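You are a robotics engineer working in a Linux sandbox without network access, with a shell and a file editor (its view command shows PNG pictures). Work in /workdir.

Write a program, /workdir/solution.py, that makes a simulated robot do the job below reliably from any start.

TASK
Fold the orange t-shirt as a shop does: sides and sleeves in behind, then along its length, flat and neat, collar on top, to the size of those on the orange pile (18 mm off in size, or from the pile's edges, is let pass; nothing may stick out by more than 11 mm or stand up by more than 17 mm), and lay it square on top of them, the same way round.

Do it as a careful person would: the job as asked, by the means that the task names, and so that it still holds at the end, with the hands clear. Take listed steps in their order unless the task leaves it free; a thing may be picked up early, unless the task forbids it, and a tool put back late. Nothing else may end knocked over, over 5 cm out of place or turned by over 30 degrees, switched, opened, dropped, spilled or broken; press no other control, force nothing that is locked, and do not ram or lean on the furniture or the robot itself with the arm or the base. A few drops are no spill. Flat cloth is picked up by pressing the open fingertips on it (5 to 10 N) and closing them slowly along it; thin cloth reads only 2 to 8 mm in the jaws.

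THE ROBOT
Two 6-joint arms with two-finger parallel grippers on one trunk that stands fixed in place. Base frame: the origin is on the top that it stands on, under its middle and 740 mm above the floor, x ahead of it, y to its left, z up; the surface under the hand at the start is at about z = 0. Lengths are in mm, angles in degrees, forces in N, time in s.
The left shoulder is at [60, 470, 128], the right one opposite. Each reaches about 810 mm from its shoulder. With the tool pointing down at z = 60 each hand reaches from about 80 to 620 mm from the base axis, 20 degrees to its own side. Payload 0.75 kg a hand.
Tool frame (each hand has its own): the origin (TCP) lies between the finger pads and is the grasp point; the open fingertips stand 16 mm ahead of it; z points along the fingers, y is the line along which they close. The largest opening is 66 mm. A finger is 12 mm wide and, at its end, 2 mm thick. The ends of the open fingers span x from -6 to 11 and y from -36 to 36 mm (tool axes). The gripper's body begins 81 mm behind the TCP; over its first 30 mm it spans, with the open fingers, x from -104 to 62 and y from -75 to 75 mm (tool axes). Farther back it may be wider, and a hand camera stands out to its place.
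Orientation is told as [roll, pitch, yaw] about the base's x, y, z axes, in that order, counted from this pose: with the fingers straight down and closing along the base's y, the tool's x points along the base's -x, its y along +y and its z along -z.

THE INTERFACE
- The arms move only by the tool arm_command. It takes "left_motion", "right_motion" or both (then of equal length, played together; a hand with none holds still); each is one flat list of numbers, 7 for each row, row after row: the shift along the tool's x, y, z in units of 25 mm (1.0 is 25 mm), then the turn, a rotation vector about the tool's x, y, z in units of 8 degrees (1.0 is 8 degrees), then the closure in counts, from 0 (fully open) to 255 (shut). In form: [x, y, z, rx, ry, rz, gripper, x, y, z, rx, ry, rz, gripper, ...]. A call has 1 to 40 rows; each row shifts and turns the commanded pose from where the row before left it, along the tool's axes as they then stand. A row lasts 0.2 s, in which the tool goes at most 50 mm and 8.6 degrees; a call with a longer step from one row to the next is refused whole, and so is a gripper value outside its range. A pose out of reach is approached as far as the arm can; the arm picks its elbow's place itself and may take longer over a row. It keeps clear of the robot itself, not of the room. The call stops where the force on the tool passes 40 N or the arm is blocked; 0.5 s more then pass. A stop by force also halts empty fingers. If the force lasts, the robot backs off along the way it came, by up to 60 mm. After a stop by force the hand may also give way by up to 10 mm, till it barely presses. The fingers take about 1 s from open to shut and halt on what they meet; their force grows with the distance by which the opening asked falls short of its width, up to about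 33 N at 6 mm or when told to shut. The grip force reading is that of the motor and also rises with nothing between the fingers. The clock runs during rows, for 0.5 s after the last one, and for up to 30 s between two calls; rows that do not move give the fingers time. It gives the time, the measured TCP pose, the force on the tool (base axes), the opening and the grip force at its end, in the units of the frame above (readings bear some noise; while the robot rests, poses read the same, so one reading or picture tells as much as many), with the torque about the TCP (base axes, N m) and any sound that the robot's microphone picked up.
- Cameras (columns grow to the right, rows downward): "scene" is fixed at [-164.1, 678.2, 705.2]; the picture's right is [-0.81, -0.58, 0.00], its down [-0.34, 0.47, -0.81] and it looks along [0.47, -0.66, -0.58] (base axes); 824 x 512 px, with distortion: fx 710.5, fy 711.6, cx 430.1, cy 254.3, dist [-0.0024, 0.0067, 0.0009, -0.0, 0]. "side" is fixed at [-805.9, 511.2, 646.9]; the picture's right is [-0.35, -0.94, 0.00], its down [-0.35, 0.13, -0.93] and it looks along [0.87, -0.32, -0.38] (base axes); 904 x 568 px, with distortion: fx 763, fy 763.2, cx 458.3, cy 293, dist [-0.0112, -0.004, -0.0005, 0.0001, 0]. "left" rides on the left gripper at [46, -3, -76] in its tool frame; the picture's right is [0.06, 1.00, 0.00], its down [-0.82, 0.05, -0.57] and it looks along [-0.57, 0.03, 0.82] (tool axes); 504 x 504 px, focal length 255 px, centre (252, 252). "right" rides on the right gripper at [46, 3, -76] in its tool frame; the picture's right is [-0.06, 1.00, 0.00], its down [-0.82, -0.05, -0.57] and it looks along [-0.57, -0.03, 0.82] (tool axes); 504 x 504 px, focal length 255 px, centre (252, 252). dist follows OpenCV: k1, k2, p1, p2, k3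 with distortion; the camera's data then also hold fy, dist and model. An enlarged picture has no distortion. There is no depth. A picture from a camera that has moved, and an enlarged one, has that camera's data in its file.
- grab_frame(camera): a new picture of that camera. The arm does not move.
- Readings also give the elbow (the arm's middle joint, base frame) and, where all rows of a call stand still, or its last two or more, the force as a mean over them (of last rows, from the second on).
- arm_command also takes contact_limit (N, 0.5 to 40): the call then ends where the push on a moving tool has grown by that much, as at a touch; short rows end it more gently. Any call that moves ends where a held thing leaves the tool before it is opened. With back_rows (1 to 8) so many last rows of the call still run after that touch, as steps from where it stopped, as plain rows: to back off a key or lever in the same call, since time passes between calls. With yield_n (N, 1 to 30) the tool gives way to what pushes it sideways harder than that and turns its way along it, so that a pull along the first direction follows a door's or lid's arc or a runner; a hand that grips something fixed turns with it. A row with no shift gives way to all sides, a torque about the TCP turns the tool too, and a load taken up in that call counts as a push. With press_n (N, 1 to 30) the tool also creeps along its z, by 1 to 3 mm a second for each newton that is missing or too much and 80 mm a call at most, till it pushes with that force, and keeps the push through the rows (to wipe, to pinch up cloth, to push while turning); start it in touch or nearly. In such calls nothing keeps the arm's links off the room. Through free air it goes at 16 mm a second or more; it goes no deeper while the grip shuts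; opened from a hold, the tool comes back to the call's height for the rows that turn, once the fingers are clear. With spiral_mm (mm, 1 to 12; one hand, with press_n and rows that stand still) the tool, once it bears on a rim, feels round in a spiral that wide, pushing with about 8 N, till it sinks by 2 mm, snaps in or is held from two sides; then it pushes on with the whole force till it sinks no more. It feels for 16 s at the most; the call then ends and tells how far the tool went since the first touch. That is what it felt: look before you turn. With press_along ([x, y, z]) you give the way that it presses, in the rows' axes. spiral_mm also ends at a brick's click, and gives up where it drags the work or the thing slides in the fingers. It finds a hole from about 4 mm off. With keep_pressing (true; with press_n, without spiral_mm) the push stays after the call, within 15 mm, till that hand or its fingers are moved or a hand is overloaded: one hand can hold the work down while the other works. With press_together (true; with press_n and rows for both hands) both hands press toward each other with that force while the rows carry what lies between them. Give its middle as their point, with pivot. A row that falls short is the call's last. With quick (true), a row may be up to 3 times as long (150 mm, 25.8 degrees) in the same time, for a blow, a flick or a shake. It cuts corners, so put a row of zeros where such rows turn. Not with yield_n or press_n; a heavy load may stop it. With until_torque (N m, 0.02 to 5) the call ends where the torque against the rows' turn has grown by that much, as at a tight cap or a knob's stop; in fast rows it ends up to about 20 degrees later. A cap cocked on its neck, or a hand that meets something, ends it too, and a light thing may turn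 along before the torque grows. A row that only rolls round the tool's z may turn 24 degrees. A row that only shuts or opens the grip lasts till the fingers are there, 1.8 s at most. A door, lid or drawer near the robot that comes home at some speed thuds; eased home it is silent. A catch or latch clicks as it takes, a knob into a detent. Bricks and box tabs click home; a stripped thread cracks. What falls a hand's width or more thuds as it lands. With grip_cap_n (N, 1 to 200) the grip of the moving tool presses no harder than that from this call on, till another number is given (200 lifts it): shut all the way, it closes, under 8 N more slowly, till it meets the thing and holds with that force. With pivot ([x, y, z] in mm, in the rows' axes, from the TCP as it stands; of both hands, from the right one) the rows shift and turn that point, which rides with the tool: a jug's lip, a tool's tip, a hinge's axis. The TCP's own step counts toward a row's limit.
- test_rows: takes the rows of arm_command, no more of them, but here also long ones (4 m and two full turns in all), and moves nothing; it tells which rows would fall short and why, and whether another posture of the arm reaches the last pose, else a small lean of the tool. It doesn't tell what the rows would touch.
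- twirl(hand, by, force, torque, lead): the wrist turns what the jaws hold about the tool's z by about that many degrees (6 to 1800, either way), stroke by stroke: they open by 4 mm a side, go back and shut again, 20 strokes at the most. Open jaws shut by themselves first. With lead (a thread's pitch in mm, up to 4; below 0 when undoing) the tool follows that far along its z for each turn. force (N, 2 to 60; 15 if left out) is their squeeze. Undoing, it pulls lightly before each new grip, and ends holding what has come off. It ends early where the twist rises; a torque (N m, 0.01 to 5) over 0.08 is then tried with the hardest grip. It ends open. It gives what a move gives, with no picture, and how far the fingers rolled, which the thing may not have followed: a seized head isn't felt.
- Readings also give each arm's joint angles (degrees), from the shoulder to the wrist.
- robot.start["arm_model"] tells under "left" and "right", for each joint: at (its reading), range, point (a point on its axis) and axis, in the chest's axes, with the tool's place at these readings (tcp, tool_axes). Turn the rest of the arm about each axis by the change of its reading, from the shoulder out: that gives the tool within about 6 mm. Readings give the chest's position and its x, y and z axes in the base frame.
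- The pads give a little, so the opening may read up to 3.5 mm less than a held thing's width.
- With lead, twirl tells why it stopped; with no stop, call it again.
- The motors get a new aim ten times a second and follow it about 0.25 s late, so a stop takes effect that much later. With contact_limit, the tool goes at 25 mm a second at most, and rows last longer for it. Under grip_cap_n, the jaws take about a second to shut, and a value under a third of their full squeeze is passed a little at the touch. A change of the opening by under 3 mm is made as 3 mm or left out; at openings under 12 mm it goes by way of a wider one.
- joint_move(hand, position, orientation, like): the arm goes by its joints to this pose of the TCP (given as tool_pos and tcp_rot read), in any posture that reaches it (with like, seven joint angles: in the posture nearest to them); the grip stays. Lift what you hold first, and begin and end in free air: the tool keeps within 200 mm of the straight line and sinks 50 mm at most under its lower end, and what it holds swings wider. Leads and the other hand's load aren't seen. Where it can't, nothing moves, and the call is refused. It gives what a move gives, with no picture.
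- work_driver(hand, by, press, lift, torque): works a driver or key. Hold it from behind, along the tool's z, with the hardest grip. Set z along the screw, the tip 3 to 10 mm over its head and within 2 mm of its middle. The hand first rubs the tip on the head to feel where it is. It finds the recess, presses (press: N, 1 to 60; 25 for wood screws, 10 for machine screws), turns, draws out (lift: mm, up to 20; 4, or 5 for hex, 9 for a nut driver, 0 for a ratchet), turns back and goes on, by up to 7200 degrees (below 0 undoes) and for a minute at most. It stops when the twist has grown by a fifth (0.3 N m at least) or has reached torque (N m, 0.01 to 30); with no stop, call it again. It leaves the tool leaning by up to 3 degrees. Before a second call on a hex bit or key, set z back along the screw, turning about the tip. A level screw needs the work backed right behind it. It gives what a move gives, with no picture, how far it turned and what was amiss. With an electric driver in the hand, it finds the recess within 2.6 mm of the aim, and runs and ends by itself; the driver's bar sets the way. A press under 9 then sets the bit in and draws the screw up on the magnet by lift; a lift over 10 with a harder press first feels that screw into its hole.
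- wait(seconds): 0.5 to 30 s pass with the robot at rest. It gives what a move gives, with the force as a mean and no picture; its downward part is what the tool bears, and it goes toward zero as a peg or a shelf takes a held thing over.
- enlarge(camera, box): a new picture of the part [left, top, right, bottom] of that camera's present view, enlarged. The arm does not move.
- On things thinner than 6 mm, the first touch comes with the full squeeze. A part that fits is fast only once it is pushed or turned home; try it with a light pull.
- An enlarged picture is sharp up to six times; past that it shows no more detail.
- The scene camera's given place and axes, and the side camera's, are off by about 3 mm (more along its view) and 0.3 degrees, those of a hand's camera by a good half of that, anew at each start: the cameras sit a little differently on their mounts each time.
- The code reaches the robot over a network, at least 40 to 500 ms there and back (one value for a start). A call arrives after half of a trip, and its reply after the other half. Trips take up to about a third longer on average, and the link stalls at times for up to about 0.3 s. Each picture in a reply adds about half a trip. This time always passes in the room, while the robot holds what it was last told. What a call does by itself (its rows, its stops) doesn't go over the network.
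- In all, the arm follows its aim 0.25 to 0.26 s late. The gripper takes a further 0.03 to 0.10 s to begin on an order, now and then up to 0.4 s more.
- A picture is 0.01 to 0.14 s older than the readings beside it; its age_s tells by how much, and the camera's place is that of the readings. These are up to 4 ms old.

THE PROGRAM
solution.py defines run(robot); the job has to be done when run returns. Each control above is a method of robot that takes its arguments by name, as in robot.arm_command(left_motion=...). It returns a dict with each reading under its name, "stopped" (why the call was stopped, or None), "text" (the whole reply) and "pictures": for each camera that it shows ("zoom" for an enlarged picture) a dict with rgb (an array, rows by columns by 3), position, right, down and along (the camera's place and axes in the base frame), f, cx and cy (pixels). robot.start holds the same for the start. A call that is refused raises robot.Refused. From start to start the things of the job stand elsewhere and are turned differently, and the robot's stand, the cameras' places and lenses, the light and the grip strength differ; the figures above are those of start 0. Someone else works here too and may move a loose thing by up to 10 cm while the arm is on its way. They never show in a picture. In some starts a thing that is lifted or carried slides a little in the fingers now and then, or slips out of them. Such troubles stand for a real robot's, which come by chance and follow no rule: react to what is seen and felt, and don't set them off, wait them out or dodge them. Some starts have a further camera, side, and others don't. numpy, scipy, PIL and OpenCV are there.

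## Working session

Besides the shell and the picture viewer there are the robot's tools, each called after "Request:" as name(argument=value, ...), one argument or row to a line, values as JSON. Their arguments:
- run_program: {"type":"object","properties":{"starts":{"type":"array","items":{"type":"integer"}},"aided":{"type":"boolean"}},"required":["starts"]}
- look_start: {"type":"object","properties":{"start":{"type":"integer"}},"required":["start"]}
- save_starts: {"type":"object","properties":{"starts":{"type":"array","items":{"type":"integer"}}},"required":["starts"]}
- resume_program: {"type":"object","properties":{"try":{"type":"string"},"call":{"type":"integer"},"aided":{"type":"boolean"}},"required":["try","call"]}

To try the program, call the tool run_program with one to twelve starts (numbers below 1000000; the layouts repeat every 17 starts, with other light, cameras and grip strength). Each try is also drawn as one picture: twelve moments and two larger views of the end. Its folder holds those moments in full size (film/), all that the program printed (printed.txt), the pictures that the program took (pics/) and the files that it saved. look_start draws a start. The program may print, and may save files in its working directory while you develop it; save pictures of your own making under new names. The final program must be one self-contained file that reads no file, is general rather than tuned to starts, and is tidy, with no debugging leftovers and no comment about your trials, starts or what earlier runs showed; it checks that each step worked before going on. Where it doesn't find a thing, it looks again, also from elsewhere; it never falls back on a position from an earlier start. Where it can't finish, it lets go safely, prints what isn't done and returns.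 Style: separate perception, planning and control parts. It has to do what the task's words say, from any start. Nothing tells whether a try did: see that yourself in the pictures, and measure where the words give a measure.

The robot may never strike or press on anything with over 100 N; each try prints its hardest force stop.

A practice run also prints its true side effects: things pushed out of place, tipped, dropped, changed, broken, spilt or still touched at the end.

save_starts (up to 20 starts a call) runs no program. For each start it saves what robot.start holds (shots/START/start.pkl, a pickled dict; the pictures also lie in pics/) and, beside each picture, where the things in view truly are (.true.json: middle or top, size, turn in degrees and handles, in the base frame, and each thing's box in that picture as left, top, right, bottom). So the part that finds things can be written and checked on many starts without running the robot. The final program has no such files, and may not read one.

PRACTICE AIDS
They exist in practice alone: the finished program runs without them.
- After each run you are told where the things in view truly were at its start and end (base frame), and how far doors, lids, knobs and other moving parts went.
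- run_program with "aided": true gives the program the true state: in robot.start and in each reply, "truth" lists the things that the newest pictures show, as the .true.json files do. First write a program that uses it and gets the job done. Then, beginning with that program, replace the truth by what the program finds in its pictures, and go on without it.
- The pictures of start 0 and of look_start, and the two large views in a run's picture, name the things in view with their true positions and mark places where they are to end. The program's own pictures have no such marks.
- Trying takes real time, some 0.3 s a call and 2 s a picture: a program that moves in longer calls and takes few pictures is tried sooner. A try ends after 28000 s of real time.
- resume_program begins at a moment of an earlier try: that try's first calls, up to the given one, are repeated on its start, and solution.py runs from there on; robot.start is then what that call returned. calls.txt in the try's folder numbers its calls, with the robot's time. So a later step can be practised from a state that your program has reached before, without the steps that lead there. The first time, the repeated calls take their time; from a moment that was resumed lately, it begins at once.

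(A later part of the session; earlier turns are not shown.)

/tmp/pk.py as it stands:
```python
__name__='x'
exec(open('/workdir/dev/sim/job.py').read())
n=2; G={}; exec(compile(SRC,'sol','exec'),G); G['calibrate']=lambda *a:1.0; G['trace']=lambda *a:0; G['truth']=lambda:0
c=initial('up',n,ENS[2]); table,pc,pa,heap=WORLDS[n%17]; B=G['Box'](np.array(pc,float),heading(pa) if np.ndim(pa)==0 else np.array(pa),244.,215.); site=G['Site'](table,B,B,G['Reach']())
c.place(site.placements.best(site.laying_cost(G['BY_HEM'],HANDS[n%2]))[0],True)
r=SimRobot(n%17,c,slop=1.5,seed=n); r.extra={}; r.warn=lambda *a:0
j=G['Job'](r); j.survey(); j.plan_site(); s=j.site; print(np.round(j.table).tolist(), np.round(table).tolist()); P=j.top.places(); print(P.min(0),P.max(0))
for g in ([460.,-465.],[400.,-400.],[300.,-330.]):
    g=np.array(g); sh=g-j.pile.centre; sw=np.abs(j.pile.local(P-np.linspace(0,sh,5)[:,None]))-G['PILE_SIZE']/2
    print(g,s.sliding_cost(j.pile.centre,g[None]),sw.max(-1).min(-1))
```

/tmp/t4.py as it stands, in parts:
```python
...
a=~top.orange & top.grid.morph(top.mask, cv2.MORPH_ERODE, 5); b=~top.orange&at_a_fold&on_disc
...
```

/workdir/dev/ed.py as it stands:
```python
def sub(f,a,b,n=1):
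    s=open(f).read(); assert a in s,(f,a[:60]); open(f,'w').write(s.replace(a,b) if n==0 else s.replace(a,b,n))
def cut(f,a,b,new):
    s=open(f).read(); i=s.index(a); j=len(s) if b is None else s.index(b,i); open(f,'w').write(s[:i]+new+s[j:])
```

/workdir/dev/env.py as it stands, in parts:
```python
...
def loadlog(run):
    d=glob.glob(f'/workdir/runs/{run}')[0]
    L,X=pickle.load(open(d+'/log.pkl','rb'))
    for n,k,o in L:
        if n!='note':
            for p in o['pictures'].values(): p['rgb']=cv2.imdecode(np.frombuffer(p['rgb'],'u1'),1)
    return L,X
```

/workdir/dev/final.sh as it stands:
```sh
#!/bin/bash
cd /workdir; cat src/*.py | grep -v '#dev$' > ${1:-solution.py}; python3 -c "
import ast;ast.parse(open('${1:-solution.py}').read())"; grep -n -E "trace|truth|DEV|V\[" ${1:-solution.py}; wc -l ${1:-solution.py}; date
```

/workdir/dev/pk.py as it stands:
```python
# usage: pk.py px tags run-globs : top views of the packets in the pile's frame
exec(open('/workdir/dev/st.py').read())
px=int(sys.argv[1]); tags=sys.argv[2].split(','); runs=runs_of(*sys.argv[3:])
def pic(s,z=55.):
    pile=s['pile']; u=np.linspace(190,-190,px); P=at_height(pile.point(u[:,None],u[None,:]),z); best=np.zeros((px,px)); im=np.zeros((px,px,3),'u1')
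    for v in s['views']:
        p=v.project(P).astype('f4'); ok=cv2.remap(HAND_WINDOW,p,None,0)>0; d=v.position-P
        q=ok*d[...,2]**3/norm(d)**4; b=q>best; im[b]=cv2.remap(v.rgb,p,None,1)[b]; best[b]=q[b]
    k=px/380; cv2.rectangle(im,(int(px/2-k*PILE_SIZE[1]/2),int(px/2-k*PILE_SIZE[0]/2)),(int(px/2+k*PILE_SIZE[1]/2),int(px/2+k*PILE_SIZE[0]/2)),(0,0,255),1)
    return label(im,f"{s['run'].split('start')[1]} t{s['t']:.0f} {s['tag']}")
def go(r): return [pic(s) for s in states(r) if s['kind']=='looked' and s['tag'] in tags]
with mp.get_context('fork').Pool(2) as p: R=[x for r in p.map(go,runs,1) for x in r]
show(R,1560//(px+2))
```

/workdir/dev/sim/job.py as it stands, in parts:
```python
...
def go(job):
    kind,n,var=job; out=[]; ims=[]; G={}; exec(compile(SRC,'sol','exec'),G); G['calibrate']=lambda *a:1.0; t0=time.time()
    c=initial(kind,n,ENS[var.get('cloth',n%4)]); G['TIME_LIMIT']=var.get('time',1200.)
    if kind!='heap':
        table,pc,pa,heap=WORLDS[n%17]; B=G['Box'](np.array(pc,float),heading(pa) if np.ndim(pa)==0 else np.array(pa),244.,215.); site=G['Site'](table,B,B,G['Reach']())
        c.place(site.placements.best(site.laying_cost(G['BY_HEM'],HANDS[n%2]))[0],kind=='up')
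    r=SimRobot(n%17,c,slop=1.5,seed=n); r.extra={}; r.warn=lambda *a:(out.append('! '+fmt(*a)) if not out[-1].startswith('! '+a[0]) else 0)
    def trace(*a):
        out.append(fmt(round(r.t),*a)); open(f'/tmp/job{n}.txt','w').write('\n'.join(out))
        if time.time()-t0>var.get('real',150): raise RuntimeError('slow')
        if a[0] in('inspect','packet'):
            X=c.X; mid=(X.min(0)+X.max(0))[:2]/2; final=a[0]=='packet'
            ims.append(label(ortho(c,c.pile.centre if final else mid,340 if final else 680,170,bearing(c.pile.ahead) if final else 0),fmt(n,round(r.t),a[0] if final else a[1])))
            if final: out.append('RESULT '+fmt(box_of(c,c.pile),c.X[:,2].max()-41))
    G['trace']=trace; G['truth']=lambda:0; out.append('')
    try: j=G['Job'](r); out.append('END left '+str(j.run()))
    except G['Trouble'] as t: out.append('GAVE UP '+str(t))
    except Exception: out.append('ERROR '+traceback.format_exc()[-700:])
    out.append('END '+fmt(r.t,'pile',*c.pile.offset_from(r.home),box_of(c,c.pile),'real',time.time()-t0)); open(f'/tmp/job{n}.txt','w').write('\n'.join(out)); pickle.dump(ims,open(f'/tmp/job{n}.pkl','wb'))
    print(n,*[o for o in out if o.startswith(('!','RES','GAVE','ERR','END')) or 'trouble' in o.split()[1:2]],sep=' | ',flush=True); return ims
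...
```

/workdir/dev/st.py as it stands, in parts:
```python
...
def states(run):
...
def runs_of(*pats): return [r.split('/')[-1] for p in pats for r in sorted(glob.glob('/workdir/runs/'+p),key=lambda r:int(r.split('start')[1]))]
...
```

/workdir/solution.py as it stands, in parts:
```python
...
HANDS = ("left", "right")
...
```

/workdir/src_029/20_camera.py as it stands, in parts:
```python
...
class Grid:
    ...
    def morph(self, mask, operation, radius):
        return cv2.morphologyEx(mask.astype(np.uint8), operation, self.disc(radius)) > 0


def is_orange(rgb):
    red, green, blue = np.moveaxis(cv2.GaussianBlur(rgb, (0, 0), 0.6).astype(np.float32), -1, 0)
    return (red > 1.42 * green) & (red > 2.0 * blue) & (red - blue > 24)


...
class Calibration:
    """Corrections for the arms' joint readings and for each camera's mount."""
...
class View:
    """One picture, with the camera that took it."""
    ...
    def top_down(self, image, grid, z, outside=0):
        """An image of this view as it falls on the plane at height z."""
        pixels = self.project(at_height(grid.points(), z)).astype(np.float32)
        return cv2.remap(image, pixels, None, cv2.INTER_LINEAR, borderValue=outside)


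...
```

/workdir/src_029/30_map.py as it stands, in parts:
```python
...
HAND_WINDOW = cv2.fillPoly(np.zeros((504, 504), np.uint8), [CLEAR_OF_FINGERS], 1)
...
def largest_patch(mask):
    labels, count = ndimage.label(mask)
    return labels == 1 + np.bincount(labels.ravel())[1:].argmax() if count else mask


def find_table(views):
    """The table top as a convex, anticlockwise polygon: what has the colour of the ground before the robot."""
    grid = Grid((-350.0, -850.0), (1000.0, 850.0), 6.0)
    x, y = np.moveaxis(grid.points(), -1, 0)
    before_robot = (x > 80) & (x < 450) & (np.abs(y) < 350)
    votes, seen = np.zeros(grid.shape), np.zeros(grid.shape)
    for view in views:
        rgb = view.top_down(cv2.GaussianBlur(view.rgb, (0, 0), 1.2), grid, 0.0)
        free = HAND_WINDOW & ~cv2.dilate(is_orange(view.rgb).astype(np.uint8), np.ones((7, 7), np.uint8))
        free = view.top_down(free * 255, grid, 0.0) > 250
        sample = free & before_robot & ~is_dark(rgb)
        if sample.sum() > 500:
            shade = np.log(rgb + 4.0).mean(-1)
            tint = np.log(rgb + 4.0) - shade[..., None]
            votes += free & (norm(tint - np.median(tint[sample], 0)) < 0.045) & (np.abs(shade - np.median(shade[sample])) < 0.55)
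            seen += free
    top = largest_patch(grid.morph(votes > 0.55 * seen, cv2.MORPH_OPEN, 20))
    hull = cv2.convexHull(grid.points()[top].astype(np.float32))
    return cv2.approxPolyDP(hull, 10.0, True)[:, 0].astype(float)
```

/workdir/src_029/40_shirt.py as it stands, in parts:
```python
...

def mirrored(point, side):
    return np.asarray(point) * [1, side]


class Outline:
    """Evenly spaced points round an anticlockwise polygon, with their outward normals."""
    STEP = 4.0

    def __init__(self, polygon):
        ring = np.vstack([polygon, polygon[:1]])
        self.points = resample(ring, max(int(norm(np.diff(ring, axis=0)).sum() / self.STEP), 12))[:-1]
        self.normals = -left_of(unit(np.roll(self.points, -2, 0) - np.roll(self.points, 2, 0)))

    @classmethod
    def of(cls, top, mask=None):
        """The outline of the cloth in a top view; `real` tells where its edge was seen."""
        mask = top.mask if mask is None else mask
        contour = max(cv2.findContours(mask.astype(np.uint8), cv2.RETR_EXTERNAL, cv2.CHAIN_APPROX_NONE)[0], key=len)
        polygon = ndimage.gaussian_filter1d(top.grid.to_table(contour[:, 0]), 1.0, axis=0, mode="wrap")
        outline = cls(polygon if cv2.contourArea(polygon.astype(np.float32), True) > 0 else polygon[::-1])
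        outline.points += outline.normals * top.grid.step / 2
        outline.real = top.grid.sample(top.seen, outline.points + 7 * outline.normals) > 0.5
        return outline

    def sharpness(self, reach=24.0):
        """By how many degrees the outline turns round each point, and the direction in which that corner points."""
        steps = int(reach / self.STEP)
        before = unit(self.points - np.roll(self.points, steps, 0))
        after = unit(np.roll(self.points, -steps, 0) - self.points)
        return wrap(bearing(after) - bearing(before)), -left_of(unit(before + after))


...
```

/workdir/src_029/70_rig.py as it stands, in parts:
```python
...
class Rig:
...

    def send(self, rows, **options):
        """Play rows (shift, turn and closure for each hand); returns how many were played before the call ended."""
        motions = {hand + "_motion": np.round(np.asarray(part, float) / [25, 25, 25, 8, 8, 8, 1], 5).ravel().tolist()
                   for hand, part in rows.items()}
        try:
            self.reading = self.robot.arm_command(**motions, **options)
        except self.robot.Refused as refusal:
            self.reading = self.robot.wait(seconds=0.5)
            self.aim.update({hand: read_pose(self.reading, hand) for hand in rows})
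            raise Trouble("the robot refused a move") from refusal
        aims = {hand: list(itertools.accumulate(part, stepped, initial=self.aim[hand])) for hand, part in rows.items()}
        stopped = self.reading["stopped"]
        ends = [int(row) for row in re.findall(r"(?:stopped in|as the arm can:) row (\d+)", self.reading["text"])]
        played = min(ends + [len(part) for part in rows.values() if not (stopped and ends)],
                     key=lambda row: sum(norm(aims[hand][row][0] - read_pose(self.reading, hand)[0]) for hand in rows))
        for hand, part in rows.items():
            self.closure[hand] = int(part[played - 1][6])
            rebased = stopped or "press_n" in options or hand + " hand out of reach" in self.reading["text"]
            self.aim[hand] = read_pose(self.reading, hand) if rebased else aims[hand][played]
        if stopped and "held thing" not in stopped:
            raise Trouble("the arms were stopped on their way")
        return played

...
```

```bash
cd /workdir; export OMP_NUM_THREADS=1; cat > /tmp/t.py <<'E'
exec(open('/workdir/dev/st.py').read())
def go(r):
    L,X=loadlog(r); c=Calibration(L[0][2]); c.values=X['cal']; views=[]
    for name,k,o in L[1:]:
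        if name=='note' and o.startswith('pile '): break
        if name=='grab_frame': views.append(View(k['camera'],list(o['pictures'].values())[0],c))
    T=find_table(views); return f"{r[-3:]} {cv2.contourArea(T.astype('f4'))/1e3:.0f}"
with mp.get_context('fork').Pool(2) as p: print(p.map(go,runs_of('029*','026*'),1))
E
python3 /tmp/t.py; python3 - <<'E'
exec(open('dev/ed.py').read())
f='src/30_map.py'
sub(f,'''    votes, seen = np.zeros(grid.shape), np.zeros(grid.shape)
''','''    votes, seen, covered = np.zeros((3,) + grid.shape)
''')
sub(f,'''        free = HAND_WINDOW & ~cv2.dilate(is_orange(view.rgb).astype(np.uint8), np.ones((7, 7), np.uint8))
        free = view.top_down(free * 255, grid, 0.0) > 250
''','''        cloth = cv2.dilate(is_orange(view.rgb).astype(np.uint8), np.ones((7, 7), np.uint8))
        free, cloth = (view.top_down((HAND_WINDOW & part) * 255, grid, 0.0) > 250 for part in (~cloth, cloth))
        covered += cloth
''')
sub(f,'''    top = largest_patch(grid.morph(votes > 0.55 * seen, cv2.MORPH_OPEN, 20))
''','''    bare = grid.morph(votes > 0.55 * seen, cv2.MORPH_OPEN, 20)
    top = bare & largest_patch(bare | grid.morph(covered > seen, cv2.MORPH_DILATE, 20))
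''')
E
python3 /tmp/t.py; timeout 100 python3 /tmp/pk.py
```

```text
['119 1072', '120 995', '121 1083', '123 994', '125 995', '127 1017', '128 1039', '129 1058', '130 960', '131 997', '134 1018', '135 1006', '102 1073', '103 1003', '104 1062', '105 997', '107 1053', '109 1046', '110 1018', '111 1045', '113 963', '115 1033', '116 1002', '118 1009']
['119 1072', '120 995', '121 1083', '123 994', '125 995', '127 1017', '128 1039', '129 1058', '130 960', '131 997', '134 1018', '135 1006', '102 1073', '103 1003', '104 1062', '105 997', '107 1053', '109 1046', '110 1018', '111 1045', '113 963', '115 1033', '116 1002', '118 1009']
[[610.0, 658.0], [-152.0, 664.0], [-200.0, 646.0], [-230.0, -458.0], [-206.0, -524.0], [-176.0, -554.0], [130.0, -608.0], [592.0, -602.0], [622.0, 640.0]] [[616.0, 670.0], [-212.0, 670.0], [-236.0, -452.0], [-218.0, -554.0], [148.0, -614.0], [604.0, -614.0], [628.0, 652.0]]
[  98. -142.] [578. 320.]
[ 460. -465.] [10.2] [ 18.8  65.9  73.3  97.4 189.8]
[ 400. -400.] [3.7] [ 18.8  46.   66.   64.1 105.1]
[ 300. -330.] [10.3] [18.8 34.3 63.9 73.1 70.7]
```

```bash
cd /workdir; export OMP_NUM_THREADS=1; sed "s/    G\['trace'\]=trace;/    _sf=G['shape_fault']; _n=[0]\n    def sf(v,p,s):\n        _n[0]+=s>0\n        return 'forced' if s>0 and _n[0]<3 else _sf(v,p,s)\n    G['shape_fault']=sf; G['find_humps']=lambda *a:[]; G['trace']=trace;/" dev/sim/job.py > dev/sim/job2.py; (VAR="dict(real=130)" timeout 150 python3 dev/sim/job2.py up 9 | cut -c1-300 &  VAR="dict(real=130)" timeout 150 python3 dev/sim/job2.py up 5 | cut -c1-300; wait); pkill -f sim/job; for n in 9 5; do grep -A16 failed /tmp/job$n.txt | cut -c1-150; done; dev/final.sh; python3 -m pyflakes solution.py 2>&1 | head; awk 'length>150' solution.py | wc -l
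```

```text
196 failed forced
201 park [323,-420]
201 seen
212 pinched right [3,1,5] 10 [0,-4] -2
184 failed forced
190 park [415,510]
190 drag plan 0 [132,242]
202 dragged [0,0,0] -3
212 pileat [408,491] -168 61 4
212 seen
223 pinched left [3,0,5] 13 [0,4] 12
2592 solution.py
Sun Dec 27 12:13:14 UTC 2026
python3.13: No module named pyflakes
0
```

```bash
cd /workdir; export OMP_NUM_THREADS=1; cat > /tmp/r.py <<'E'
import faulthandler,sys; faulthandler.dump_traceback_later(75,repeat=True)
__name__='x'
exec(open('/workdir/dev/sim/job2.py').read())
go(('up',int(sys.argv[1]),dict(real=140)))
E
(timeout 155 python3 /tmp/r.py 9 2>&1 | cut -c1-140 | head -30 & timeout 155 python3 /tmp/r.py 5 > /dev/null 2>&1; wait); for n in 9 5; do grep -A16 failed /tmp/job$n.txt | cut -c1-150; done
```

```text
Timeout (0:01:15)!
Thread 0x00007fc861705780 (most recent call first):
  File "/workdir/dev/sim/jit.py", line 43 in __call__
  File "<string>", line 53 in frame
  File "<string>", line 69 in arm_command
  File "sol", line 1972 in send
  File "sol", line 2005 in follow
  File "sol", line 2028 in travel
  File "sol", line 2079 in look_at
  File "sol", line 2088 in look_round
  File "sol", line 2559 in smooth_packet
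  File "sol", line 2585 in return_pile
  File "sol", line 2602 in attempt
  File "sol", line 2613 in run
  File "<string>", line 29 in go
  File "/tmp/r.py", line 4 in <module>
Timeout (0:01:15)!
Thread 0x00007fc861705780 (most recent call first):
  File "/workdir/dev/sim/jit.py", line 43 in __call__
  File "<string>", line 56 in frame
  File "<string>", line 69 in arm_command
  File "sol", line 1972 in send
  File "sol", line 2005 in follow
  File "sol", line 2155 in carry
  File "sol", line 2408 in draw_out
  File "sol", line 2419 in shake_out
  File "sol", line 2516 in make_strip
  File "sol", line 2598 in attempt
  File "sol", line 2616 in run
  File "<string>", line 29 in go
196 failed forced
201 park [323,-420]
201 seen
212 pinched right [3,1,5] 10 [0,-4] -2
184 failed forced
190 park [415,510]
190 drag plan 0 [132,242]
202 dragged [0,0,0] -3
212 pileat [408,491] -168 61 4
212 seen
223 pinched left [3,0,5] 13 [0,4] 12
```

```bash
cd /workdir; dev/final.sh; python3 - <<'E'
import ast,re,builtins
s=open('solution.py').read(); t=ast.parse(s)
names=set()
for n in ast.walk(t):
    if isinstance(n,(ast.FunctionDef,ast.ClassDef)): names.add(n.name)
    elif isinstance(n,ast.Name) and isinstance(n.ctx,ast.Store): names.add(n.id)
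    elif isinstance(n,ast.Attribute) and isinstance(n.ctx,ast.Store): names.add(n.attr)
    elif isinstance(n,ast.alias): names.add(n.asname or n.name)
print('once:',[n for n in names if len(re.findall(r'\b'+re.escape(n)+r'\b',s))<2])
args={a.arg for n in ast.walk(t) if isinstance(n,ast.arguments) for a in n.args+n.kwonlyargs+[x for x in (n.vararg,n.kwarg) if x]}|{n.name for n in ast.walk(t) if isinstance(n,ast.ExceptHandler)}
print('undefined:',{n.id for n in ast.walk(t) if isinstance(n,ast.Name) and isinstance(n.ctx,ast.Load)}-names-args-set(dir(builtins)))
# per-function unused locals
for f in ast.walk(t):
    if isinstance(f,ast.FunctionDef):
        st={n.id for n in ast.walk(f) if isinstance(n,ast.Name) and isinstance(n.ctx,ast.Store)}|{a.arg for a in f.args.args}; ld={n.id for n in ast.walk(f) if isinstance(n,ast.Name) and isinstance(n.ctx,ast.Load)}
        if st-ld-{'_','self'}: print(f.name,st-ld-{'_','self'})
print(max(map(len,s.split('\n'))))
E
grep -n "whole\b" solution.py | head; grep -n "zoom" solution.py
```

```text
2592 solution.py
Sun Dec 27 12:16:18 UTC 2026
once: ['__add__', 'mirrored', 'tool_axes', '__call__']
undefined: set()
overhangs {'votes'}
148
324:        self.whole = self.rgb.shape[:2] == (504, 504) and self.focal[0] < 300
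485:    usable = HAND_WINDOW.copy() if view.name in HANDS and view.whole else np.ones(view.rgb.shape[:2], np.uint8)
775:PARTS = {"whole": np.ones(len(_along), bool), "collar": (_along > SHOULDER_END[0]) & (np.abs(_across) < 130)}
834:        return max(frames, key=lambda frame: self.support(frame, part) + 0.5 * self.support(frame, "whole"))
869:            score = matcher.support(frame, "whole", 16.0) + 0.1 * len(flat)
908:    whole, in_place, text = (np.sum(printed & part) * top.grid.step ** 2 for part in (True, on_disc | on_text, on_text))
909:    if whole > 700 and in_place < 0.7 * whole:
917:    """How far the printed disc is from where it belongs in a frame, in the frame's axes; None if it isn't seen whole."""
927:    """The frame of a shirt whose whole body lies spread, face up, from this hem on; None if it doesn't."""
1816:# Planning: whole moves
1954:    def zoom(self, camera, box):
1956:        return View(camera, reply["pictures"]["zoom"], self.calibration)
```

```bash
cd /workdir; grep -n -A5 "tool_axes" src/*; sed -n 110,210p src/20_camera.py; sed -n 1,120p src/50_armplan.py
```

```text
src/10_geometry.py:71:def tool_axes(pointing, closing):
src/10_geometry.py-72-    """Tool axes (as columns) with the fingers along `pointing`, closing along `closing`."""
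src/10_geometry.py-73-    z = unit(pointing)
src/10_geometry.py-74-    y = unit(closing - z * np.sum(z * closing, -1, keepdims=True))
src/10_geometry.py-75-    z = np.broadcast_to(z, y.shape)
src/10_geometry.py-76-    return np.stack([np.cross(y, z), y, z], -1)
    def recalibrate(self, calibration):
        self.position, self.axes = calibration.camera_pose(self.name, *self.told)

    def project(self, points):
        local = (points - self.position) @ self.axes
        pixels = local[..., :2] / np.maximum(local[..., 2:], 1e-3) * self.focal + self.middle
        return np.clip(pixels, -1e4, 1e4)

    def shows(self, point):
        column, row = np.round(self.project(point)).astype(int)
        inside = 0 <= row < self.rgb.shape[0] and 0 <= column < self.rgb.shape[1]
        return inside and (self.name not in HANDS or HAND_WINDOW[row, column] > 0)

    def rays(self, pixels):
        flat = (np.asarray(pixels, float) - self.middle) / self.focal
        return unit(at_height(flat, 1.0) @ self.axes.T)

    def on_plane(self, pixels, z):
        rays = self.rays(pixels)
        return (self.position + rays * ((z - self.position[2]) / np.minimum(rays[..., 2:], -1e-3)))[..., :2]

    def top_down(self, image, grid, z, outside=0):
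        """An image of this view as it falls on the plane at height z."""
        pixels = self.project(at_height(grid.points(), z)).astype(np.float32)
        return cv2.remap(image, pixels, None, cv2.INTER_LINEAR, borderValue=outside)


def cloth_features(view, height=35.0):
    """SIFT features on the cloth in a top-down copy of the view: places, descriptors, camera rays."""
    spots = np.argwhere(is_orange(view.rgb))[::7, ::-1]
    places = view.on_plane(spots, height)
    places = places[norm(places - [250.0, 0.0]) < 750]
    if len(places) < 100:
        return None
    grid = Grid(places.min(0) - 30, places.max(0) + 30, 1.2)
    image = view.top_down(view.rgb, grid, height)
    mask = cv2.dilate(cv2.morphologyEx(is_orange(image).astype(np.uint8), cv2.MORPH_CLOSE,
                                       np.ones((51, 51), np.uint8)), grid.disc(3))
    mask[grid.morph(grid.morph(is_dark(image), cv2.MORPH_OPEN, 14), cv2.MORPH_DILATE, 12)] = 0
    grey = image[..., 0] // 2 + image[..., 1] // 2
    sift = cv2.SIFT_create(contrastThreshold=0.008, edgeThreshold=8)
    points = list({point.pt: point for point in sift.detect(grey, mask) if point.size >= 2.6}.values())
    if len(points) < 10:
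        return None
    for point in points:
        point.angle = 0.0
    points, descriptors = sift.compute(grey, points)
    places = grid.to_table([point.pt for point in points])
    descriptors = np.sqrt(descriptors / np.maximum(descriptors.sum(1, keepdims=True), 1e-6))
    return places, descriptors, unit(at_height(places, height) - view.position) @ view.axes


def match_features(first, second, most=40):
    """Index pairs of features that look alike and lie near each other."""
    likeness = first[1] @ second[1].T
    likeness[norm(first[0][:, None] - second[0]) > 110] = 0.0
    best = likeness.argmax(1)
    runner_up, winner = np.sqrt(np.maximum(2 - 2 * np.sort(likeness, 1)[:, -2:].T, 1e-9))
    good = (likeness.argmax(0)[best] == np.arange(len(best))) & (winner < 0.75 * runner_up) & (winner < 0.5)
    chosen = np.nonzero(good)[0]
    chosen = chosen[np.argsort((winner / runner_up)[chosen])[:most]]
    return (chosen, best[chosen]) if len(chosen) >= 6 else None


def calibrate(calibration, views):
    """Fit the corrections so that all views agree on the cloth; returns the share of matches that do."""
    features = [cloth_features(view) for view in views]
    index, rays = [], []
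    for i, j in itertools.combinations([k for k, found in enumerate(features) if found], 2):
        pair = match_features(features[i], features[j])
        if pair:
            index += [(i, j)] * len(pair[0])
            rays.append(np.stack([features[i][2][pair[0]], features[j][2][pair[1]]], 1))
    if len(index) < 60:
        return 0.0
    index, rays = np.array(index), np.concatenate(rays)

    def mismatch(values):
        calibration.values = values.reshape(-1, 6)
        poses = [calibration.camera_pose(view.name, *view.told) for view in views]
        origin, axes = (np.array(part)[index] for part in zip(*poses))
        ray = np.einsum("nkij,nkj->nki", axes, rays)
        slope = ray[..., :2] / ray[..., 2:]
        hit = origin[..., :2] + slope * (35.0 - origin[..., 2:])
        gap, parallax = hit[:, 0] - hit[:, 1], slope[:, 0] - slope[:, 1]
        rise = -np.sum(gap * parallax, 1) / (np.sum(parallax ** 2, 1) + 50.0 ** -2)
        return np.column_stack([gap + parallax * rise[:, None], rise / 50.0])

    values, spread = calibration.values.ravel().copy(), calibration.spread.ravel()
    for scale in (40, 25, 15, 8, 5, 3, 2, 2, 2):
        error = mismatch(values)
        weight = np.repeat(0.35 / (1 + (norm(error) / scale) ** 2), 3)
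        slopes = np.column_stack([(mismatch(values + step) - error).ravel() / 0.01
                                  for step in 0.01 * np.eye(len(values))]) * weight[:, None]
        values = values - np.linalg.solve(slopes.T @ slopes + np.diag(spread ** -2.0),
                                          slopes.T @ (error.ravel() * weight) + values / spread ** 2)
    agreement = np.mean(norm(mismatch(values)) < 3.0)
    for view in views:
        view.recalibrate(calibration)
    return agreement



# =============================================================================
# Planning: arm motions
# =============================================================================

# Spheres (x, y, z, radius) that cover a hand, in its tool frame.
HAND_SPHERES = np.array([(0, 0, -50, 32), (0, 50, -98, 30), (0, -50, -98, 30), (-74, 0, -112, 33),
                         (32, 0, -100, 30), (0, 0, -145, 45), (0, 0, -200, 45)], float)
ARM_RADII = np.r_[HAND_SPHERES[:, 3], [60.0] * 4]
# Spheres that cover the camera post between the arms and the arms' feet.
STAND_SPHERES = np.array([(0, 0, 10, 52), (0, 0, 70, 45)] + [(-0.2 * (z - 70), 0, z, 30) for z in range(120, 760, 40)]
                         + [(60, side * 470, z, radius) for side in (1, -1) for z, radius in ((-30, 115), (80, 75), (160, 55))],
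                         float)
AWKWARD, IMPOSSIBLE = 200.0, 1e4             # the costs of a path near the arms' limits, and of one beyond them
TILT_STEP = 7.5
TILTS = TILT_STEP * np.stack(np.mgrid[-18:19, -18:19], -1)


def hand_spheres(tcp, axes):
    return tcp[..., None, :] + HAND_SPHERES[:, :3] @ np.swapaxes(axes, -1, -2)


def sphere_gap(centres, radii, other_centres, other_radii):
    gaps = norm(centres[..., :, None, :] - other_centres[..., None, :, :]) - radii[:, None] - other_radii
    return gaps.min((-1, -2))


def clearance(tcp, axes, pile=None):
    """The gap between a hand's body and the table, the robot's stand or the pile."""
    centres, radii = hand_spheres(tcp, axes), HAND_SPHERES[:, 3]
    gap = np.minimum(sphere_gap(centres, radii, STAND_SPHERES[:, :3], STAND_SPHERES[:, 3]), (centres[..., 2] - radii)[..., 1:].min(-1))
    if pile is not None:
        beside, above = np.maximum(-depth_inside(pile.corners(), centres), 0.0), np.maximum(centres[..., 2] - PILE_HEIGHT, 0.0)
        gap = np.minimum(gap, (np.hypot(beside, above) - radii).min(-1) + 4.0)
    return gap


def arm_spheres(hand, tcp, axes):
    """The middles of the spheres that cover a hand and its forearm."""
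    elbow, wrist = arm_points(hand, inverse(hand, tcp, axes))[:2]
    forearm = wrist[..., None, :] + np.array([[0.2], [0.45], [0.7], [0.95]]) * (elbow - wrist)[..., None, :]
    return np.concatenate([hand_spheres(tcp, axes), forearm], -2)


def arms_gap(first, second):
    return sphere_gap(first, ARM_RADII, second, ARM_RADII)


def leaned(tilt, spin):
    """Tool axes: turned by `spin` about the vertical, then the fingers swung towards the `tilt` vector."""
    tilt = np.asarray(tilt, float)
    swing = from_rotvec(at_height(-left_of(tilt), 0.0).reshape(-1, 3)).reshape(tilt.shape[:-1] + (3, 3))
    return swing @ turn(2, spin) @ TOOL_DOWN


def fingertip_pose(point, tilt, spin):
    axes = leaned(tilt, spin)
    return point - TIP * axes[..., 2], axes


def tilt_and_spin(axes):
    pointing = axes[:, 2]
    tilt = unit(pointing[:2]) * np.degrees(np.arccos(np.clip(-pointing[2], -1, 1)))
    return tilt, bearing(-(TOOL_DOWN @ leaned(tilt, 0.0).T @ axes)[:2, 0])


@dataclass
class Path:
    """Tool poses, close enough together to be joined by straight steps."""
    tcp: np.ndarray
    axes: np.ndarray

    def __add__(self, other):
        return Path(np.concatenate([self.tcp, other.tcp]), np.concatenate([self.axes, other.axes]))

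    def at(self, index):
        """The poses at fractional indices."""
        low = np.clip(np.floor(index).astype(int), 0, len(self.tcp) - 2)
        part = (index - low)[:, None]
        twist = to_rotvec(np.swapaxes(self.axes[low], 1, 2) @ self.axes[low + 1])
        return Path(self.tcp[low] * (1 - part) + self.tcp[low + 1] * part, self.axes[low] @ from_rotvec(twist * part))

    def stretched(self, count):
        return self.at(np.linspace(0, len(self.tcp) - 1, count))

    def effort(self, speed, turning):
        """The rows that each step takes at these limits."""
        twist = to_rotvec(np.swapaxes(self.axes[:-1], 1, 2) @ self.axes[1:])
        return np.maximum(norm(np.diff(self.tcp, axis=0)) / speed, norm(twist) / turning)


def straight_path(*poses):
    return Path(np.array([pose[0] for pose in poses]), np.array([pose[1] for pose in poses]))


def wrist_reach(joints):
    """How far the wrist is out from the shoulder's upright axis."""
    return (UPPER_ARM * np.sin(np.radians(joints[..., 1] + ARM_KINK))
            + FOREARM * np.sin(np.radians(joints[..., 1] + joints[..., 2])))


def free_path(hand, start, goal, floor=70.0):
    """A move through the air by the joints, raised where it would dip or graze the stand."""
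    share = np.linspace(0.0, 1.0, 31)[:, None]
    first, last = inverse(hand, *start), inverse(hand, *goal)
    lowest = min(floor, start[0][2], goal[0][2]) - 2.0
    wanted = min(15.0, clearance(*start) - 1, clearance(*goal) - 1)
    best = None
    for draw_in in (0.0, 10.0, 20.0, 30.0, 45.0):
        joints = first + (last - first) * share + np.sin(np.pi * share) * [0, -draw_in, 0.4 * draw_in, 0, 0, 0]
        path = Path(*forward(hand, joints))
        slack = min(path.tcp[:, 2].min() - lowest, clearance(path.tcp, path.axes).min() - wanted,
                    wrist_reach(joints).min() - 60.0)
        if best is None or slack > best[0]:
            best = slack, path
        if slack >= 0:
            break
    return best[1]
```

```bash
cd /workdir; cat src/10_geometry.py; grep -ln "mirrored\|tool_axes\|\.whole\|\.zoom" dev/*.py dev/sim/*.py | head -20
```

```text
# =============================================================================
# Geometry
# =============================================================================

SHOULDER = {"left": np.array([60.0, 470.0, 128.0]), "right": np.array([60.0, -470.0, 128.0])}
UPPER_ARM, FOREARM, HAND_LENGTH, ARM_KINK = 305.9, 300.0, 200.0, 11.31
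JOINT_LOW = np.array([-74.0, -98.0, 24.0, -165.0, 8.0, -168.0])
JOINT_HIGH = np.array([74.0, 66.0, 154.0, 165.0, 120.0, 168.0])
TIP = 16.0                                   # the fingertips stand this far ahead of the TCP
FULL_OPENING = 66.0
TOOL_DOWN = np.diag([-1.0, 1.0, -1.0])


def norm(v):
    return np.linalg.norm(v, axis=-1)


def dot(a, b):
    return np.sum(a * b, -1)


def unit(v):
    v = np.asarray(v, float)
    return v / np.maximum(norm(v), 1e-9)[..., None]


def heading(degrees):
    angle = np.radians(degrees)
    return np.stack([np.cos(angle), np.sin(angle)], -1)


def bearing(v):
    v = np.asarray(v, float)
    return np.degrees(np.arctan2(v[..., 1], v[..., 0]))


def wrap(degrees):
    return (degrees + 180.0) % 360.0 - 180.0


def left_of(v):
    return np.stack([-v[..., 1], v[..., 0]], -1)


def at_height(xy, z):
    xy = np.asarray(xy, float)
    return np.concatenate([xy[..., :2], np.broadcast_to(z, xy.shape[:-1])[..., None]], -1)


def turn(axis, degrees):
    """Rotation matrices about the x (0), y (1) or z (2) axis."""
    angle = np.radians(np.asarray(degrees, float))
    i, j = (axis + 1) % 3, (axis + 2) % 3
    matrix = np.zeros(angle.shape + (3, 3))
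    matrix[..., axis, axis] = 1.0
    matrix[..., i, i] = matrix[..., j, j] = np.cos(angle)
    matrix[..., j, i] = np.sin(angle)
    matrix[..., i, j] = -np.sin(angle)
    return matrix


def from_rotvec(degrees):
    return Rotation.from_rotvec(np.radians(degrees)).as_matrix()


def to_rotvec(matrix):
    return np.degrees(Rotation.from_matrix(matrix).as_rotvec())


def tool_axes(pointing, closing):
    """Tool axes (as columns) with the fingers along `pointing`, closing along `closing`."""
    z = unit(pointing)
    y = unit(closing - z * np.sum(z * closing, -1, keepdims=True))
    z = np.broadcast_to(z, y.shape)
    return np.stack([np.cross(y, z), y, z], -1)


def arm_points(hand, joints):
    """Elbow, wrist, TCP and tool axes for these joint angles."""
    q = np.moveaxis(np.asarray(joints, float), -1, 0)
    base = turn(2, q[0])
    elbow = SHOULDER[hand] + UPPER_ARM * (base @ turn(1, q[1] + ARM_KINK))[..., 2]
    forearm = base @ turn(1, q[1] + q[2])
    wrist = elbow + FOREARM * forearm[..., 2]
    axes = forearm @ turn(2, q[3]) @ turn(1, q[4]) @ turn(2, q[5])
    return elbow, wrist, wrist + HAND_LENGTH * axes[..., 2], axes


def forward(hand, joints):
    return arm_points(hand, joints)[2:]


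def inverse(hand, tcp, axes):
    """Joint angles for a tool pose, elbow up; out of reach the elbow comes out straight."""
    wrist = tcp - HAND_LENGTH * axes[..., 2] - SHOULDER[hand]
    reach = np.clip(norm(wrist), 20.0, UPPER_ARM + FOREARM)
    slope = np.degrees(np.arctan2(norm(wrist[..., :2]), wrist[..., 2]))

    def corner(near, far):
        cosine = (near ** 2 + reach ** 2 - far ** 2) / (2 * near * reach)
        return np.degrees(np.arccos(np.clip(cosine, -1, 1)))

    upper, lower = slope - corner(UPPER_ARM, FOREARM), slope + corner(FOREARM, UPPER_ARM)
    swing = bearing(wrist)
    m = np.swapaxes(turn(2, swing) @ turn(1, lower), -1, -2) @ axes
    return np.stack([swing, upper - ARM_KINK, lower - upper + ARM_KINK,
                     np.degrees(np.arctan2(m[..., 1, 2], m[..., 0, 2])),
                     np.degrees(np.arccos(np.clip(m[..., 2, 2], -1, 1))),
                     np.degrees(np.arctan2(m[..., 2, 1], -m[..., 2, 0]))], -1)


def nearest_joints(hand, tcp, axes):
    """Joint angles that come as near to a tool pose as the arm can."""
    wrist = tcp - HAND_LENGTH * axes[..., 2] - SHOULDER[hand]
    excess = np.maximum(norm(wrist) - (UPPER_ARM + FOREARM - 5.0), 0.0)
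    return np.clip(inverse(hand, tcp - unit(wrist) * excess[..., None], axes), JOINT_LOW - 0.5, JOINT_HIGH + 0.5)


def joint_slack(joints):
    """How far the tightest joint is from its end; negative where the pose can't be had."""
    return np.minimum(joints - JOINT_LOW, JOINT_HIGH - joints).min(-1)


def ease(share):
    share = np.clip(share, 0.0, 1.0)
    return share * share * (3 - 2 * share)


def depth_inside(polygon, points):
    """Signed distance of points from the sides of a convex, anticlockwise polygon."""
    inward = left_of(unit(np.roll(polygon, -1, 0) - polygon))
    return (np.asarray(points)[..., :2] @ inward.T - np.sum(polygon * inward, -1)).min(-1)


def resample(line, count):
    """Evenly spaced points along a polyline."""
    line = np.asarray(line, float)
    run = np.r_[0.0, np.cumsum(norm(np.diff(line, axis=0)))]
    stops = np.linspace(0.0, run[-1], count)
    return np.column_stack([np.interp(stops, run, column) for column in line.T])


def spots_around(points, margin, z=0.0, step=45.0):
    """A raster of spots that covers these places and a margin round them."""
    points = np.asarray(points, float).reshape(-1, np.shape(points)[-1])[:, :2]
    low, high = points.min(0) - margin, points.max(0) + margin
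    spots = np.mgrid[low[0]:high[0] + step:step, low[1]:high[1] + step:step].reshape(2, -1).T
    return at_height(spots[cKDTree(points).query(spots)[0] <= margin], z)


@dataclass
class Box:
    """A rectangle on the table; `ahead` is the unit vector along its length."""
    centre: np.ndarray
    ahead: np.ndarray
    length: float
    width: float

    def point(self, along, across):
        along, across = np.asarray(along, float), np.asarray(across, float)
        return self.centre + along[..., None] * self.ahead + across[..., None] * left_of(self.ahead)

    def axes(self):
        return np.array([self.ahead, left_of(self.ahead)])

    def local(self, points):
        return (np.asarray(points)[..., :2] - self.centre) @ self.axes().T

    def corners(self, margin=0.0):
        return self.point(np.array([1, -1, -1, 1]) * (self.length / 2 + margin),
                          np.array([1, 1, -1, -1]) * (self.width / 2 + margin))

    def covering(self, step=50.0):
        """A raster of places on the rectangle."""
        along, across = (np.linspace(-size / 2, size / 2, int(size / step) + 2) for size in (self.length, self.width))
        return self.point(*np.meshgrid(along, across)).reshape(-1, 2)

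    def gap(self, other):
        """The room between two rectangles, or between arrays of them; negative where they overlap."""
        gaps = []
        for axis in (self.ahead, left_of(self.ahead), other.ahead, left_of(other.ahead)):
            spans = (np.abs(dot(box.ahead, axis)) * box.length + np.abs(dot(left_of(box.ahead), axis)) * box.width
                     for box in (self, other))
            gaps.append(np.abs(dot(other.centre - self.centre, axis)) - sum(spans) / 2)
        return np.max(gaps, 0)

    def offset_from(self, other):
        """The distance between two rectangles' middles, and the angle from the other to this one."""
        return norm(self.centre - other.centre), wrap(bearing(self.ahead) - bearing(other.ahead))

    def moved_like(self, before, after):
        """This rectangle after the move that took another one from `before` to `after`."""
        return replace(self, centre=after.point(*before.local(self.centre)), ahead=before.axes() @ self.ahead @ after.axes())

dev/e5.py
dev/e6.py
dev/e7.py
dev/e9.py
dev/t104.py
```

```bash
cd /workdir; python3 - <<'E'
exec(open('dev/ed.py').read())
cut('src/10_geometry.py','def tool_axes','def arm_points','')
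cut('src/40_shirt.py','def mirrored','class Outline','')
cut('src/70_rig.py','    def zoom','    def send','')
cut('src/20_camera.py','        self.whole =','        self.told','')
sub('src/30_map.py','view.name in HANDS and view.whole else','view.name in HANDS else')
E
dev/final.sh; cp -r src src_030; python3 - <<'E'
import pickle,glob,numpy as np
G={}; exec(open('/workdir/solution.py').read(),G)
exec(open('/workdir/dev/st.py').read())
s=[s for s in states('029_start128') if s['kind']=='looked'][0]
print(G['packet_fault'](s['views'],G['find_print'](s['views'],s['pile'].centre,62.),s['pile']), G['find_humps'](G['top_surface'](s['views'],s['pile']),78.))
E
tail -n 45 solution.py
```

```text
2575 solution.py
None [(array([ 441.6, -190.5,   88.5]), np.float64(-75.7690611940663)), (array([ 404.1, -224.5,   85.5]), np.float64(131.94736097964065)), (array([ 486.1, -197.1,   84. ]), np.float64(-96.45666531748849))]
            views = self.smooth_packet(rounds, looks)
            slid = np.median(overhangs(views, self.pile, PILE_HEIGHT + 6.0), 1).max() > OFF_SIZE + 4.0
            fault = "the shirt has slid on the pile" if slid else shape_fault(views, self.pile, 4.0)
            if fault is None:
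                return
        raise Trouble(fault)

    def attempt(self, again):
        """Fold the shirt and lay it on the pile; returns what went wrong, or None."""
        try:
            if again and not self.loaded:
                self.inspect(spots_around([MIDDLE], 250.0))
            self.make_room()
            strip = self.make_strip(spoilt=again)
            self.fetch_pile(strip)
            self.stack(strip)
            self.check_stacking()
            self.return_pile()
        except Trouble as trouble:
            self.troubles += 1
            self.hands.put_down()
            return str(trouble)
        return None

    def run(self):
        """Do the job; returns what is left undone."""
        self.survey()
        fault = self.attempt(again=False)
        while fault and self.may_go_on(TIME_FOR_AN_ATTEMPT):
            print("Folding the shirt anew, since %s." % fault)
            fault = self.attempt(again=True)
        if not self.pile_is_home():
            self.slide_pile(self.home)
        self.rig.travel({hand: parked(hand) for hand in HANDS})
        return [words for words in (fault, None if self.pile_is_home() else "the pile isn't back in its place") if words]


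def run(robot):
    job = Job(robot)
    try:
        undone = job.run()
    except Trouble as trouble:
        job.hands.put_down()
        undone = [str(trouble)]
    print("Not done: %s." % "; ".join(undone) if undone else "The shirt lies folded on the pile.")
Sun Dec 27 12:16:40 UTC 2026
```

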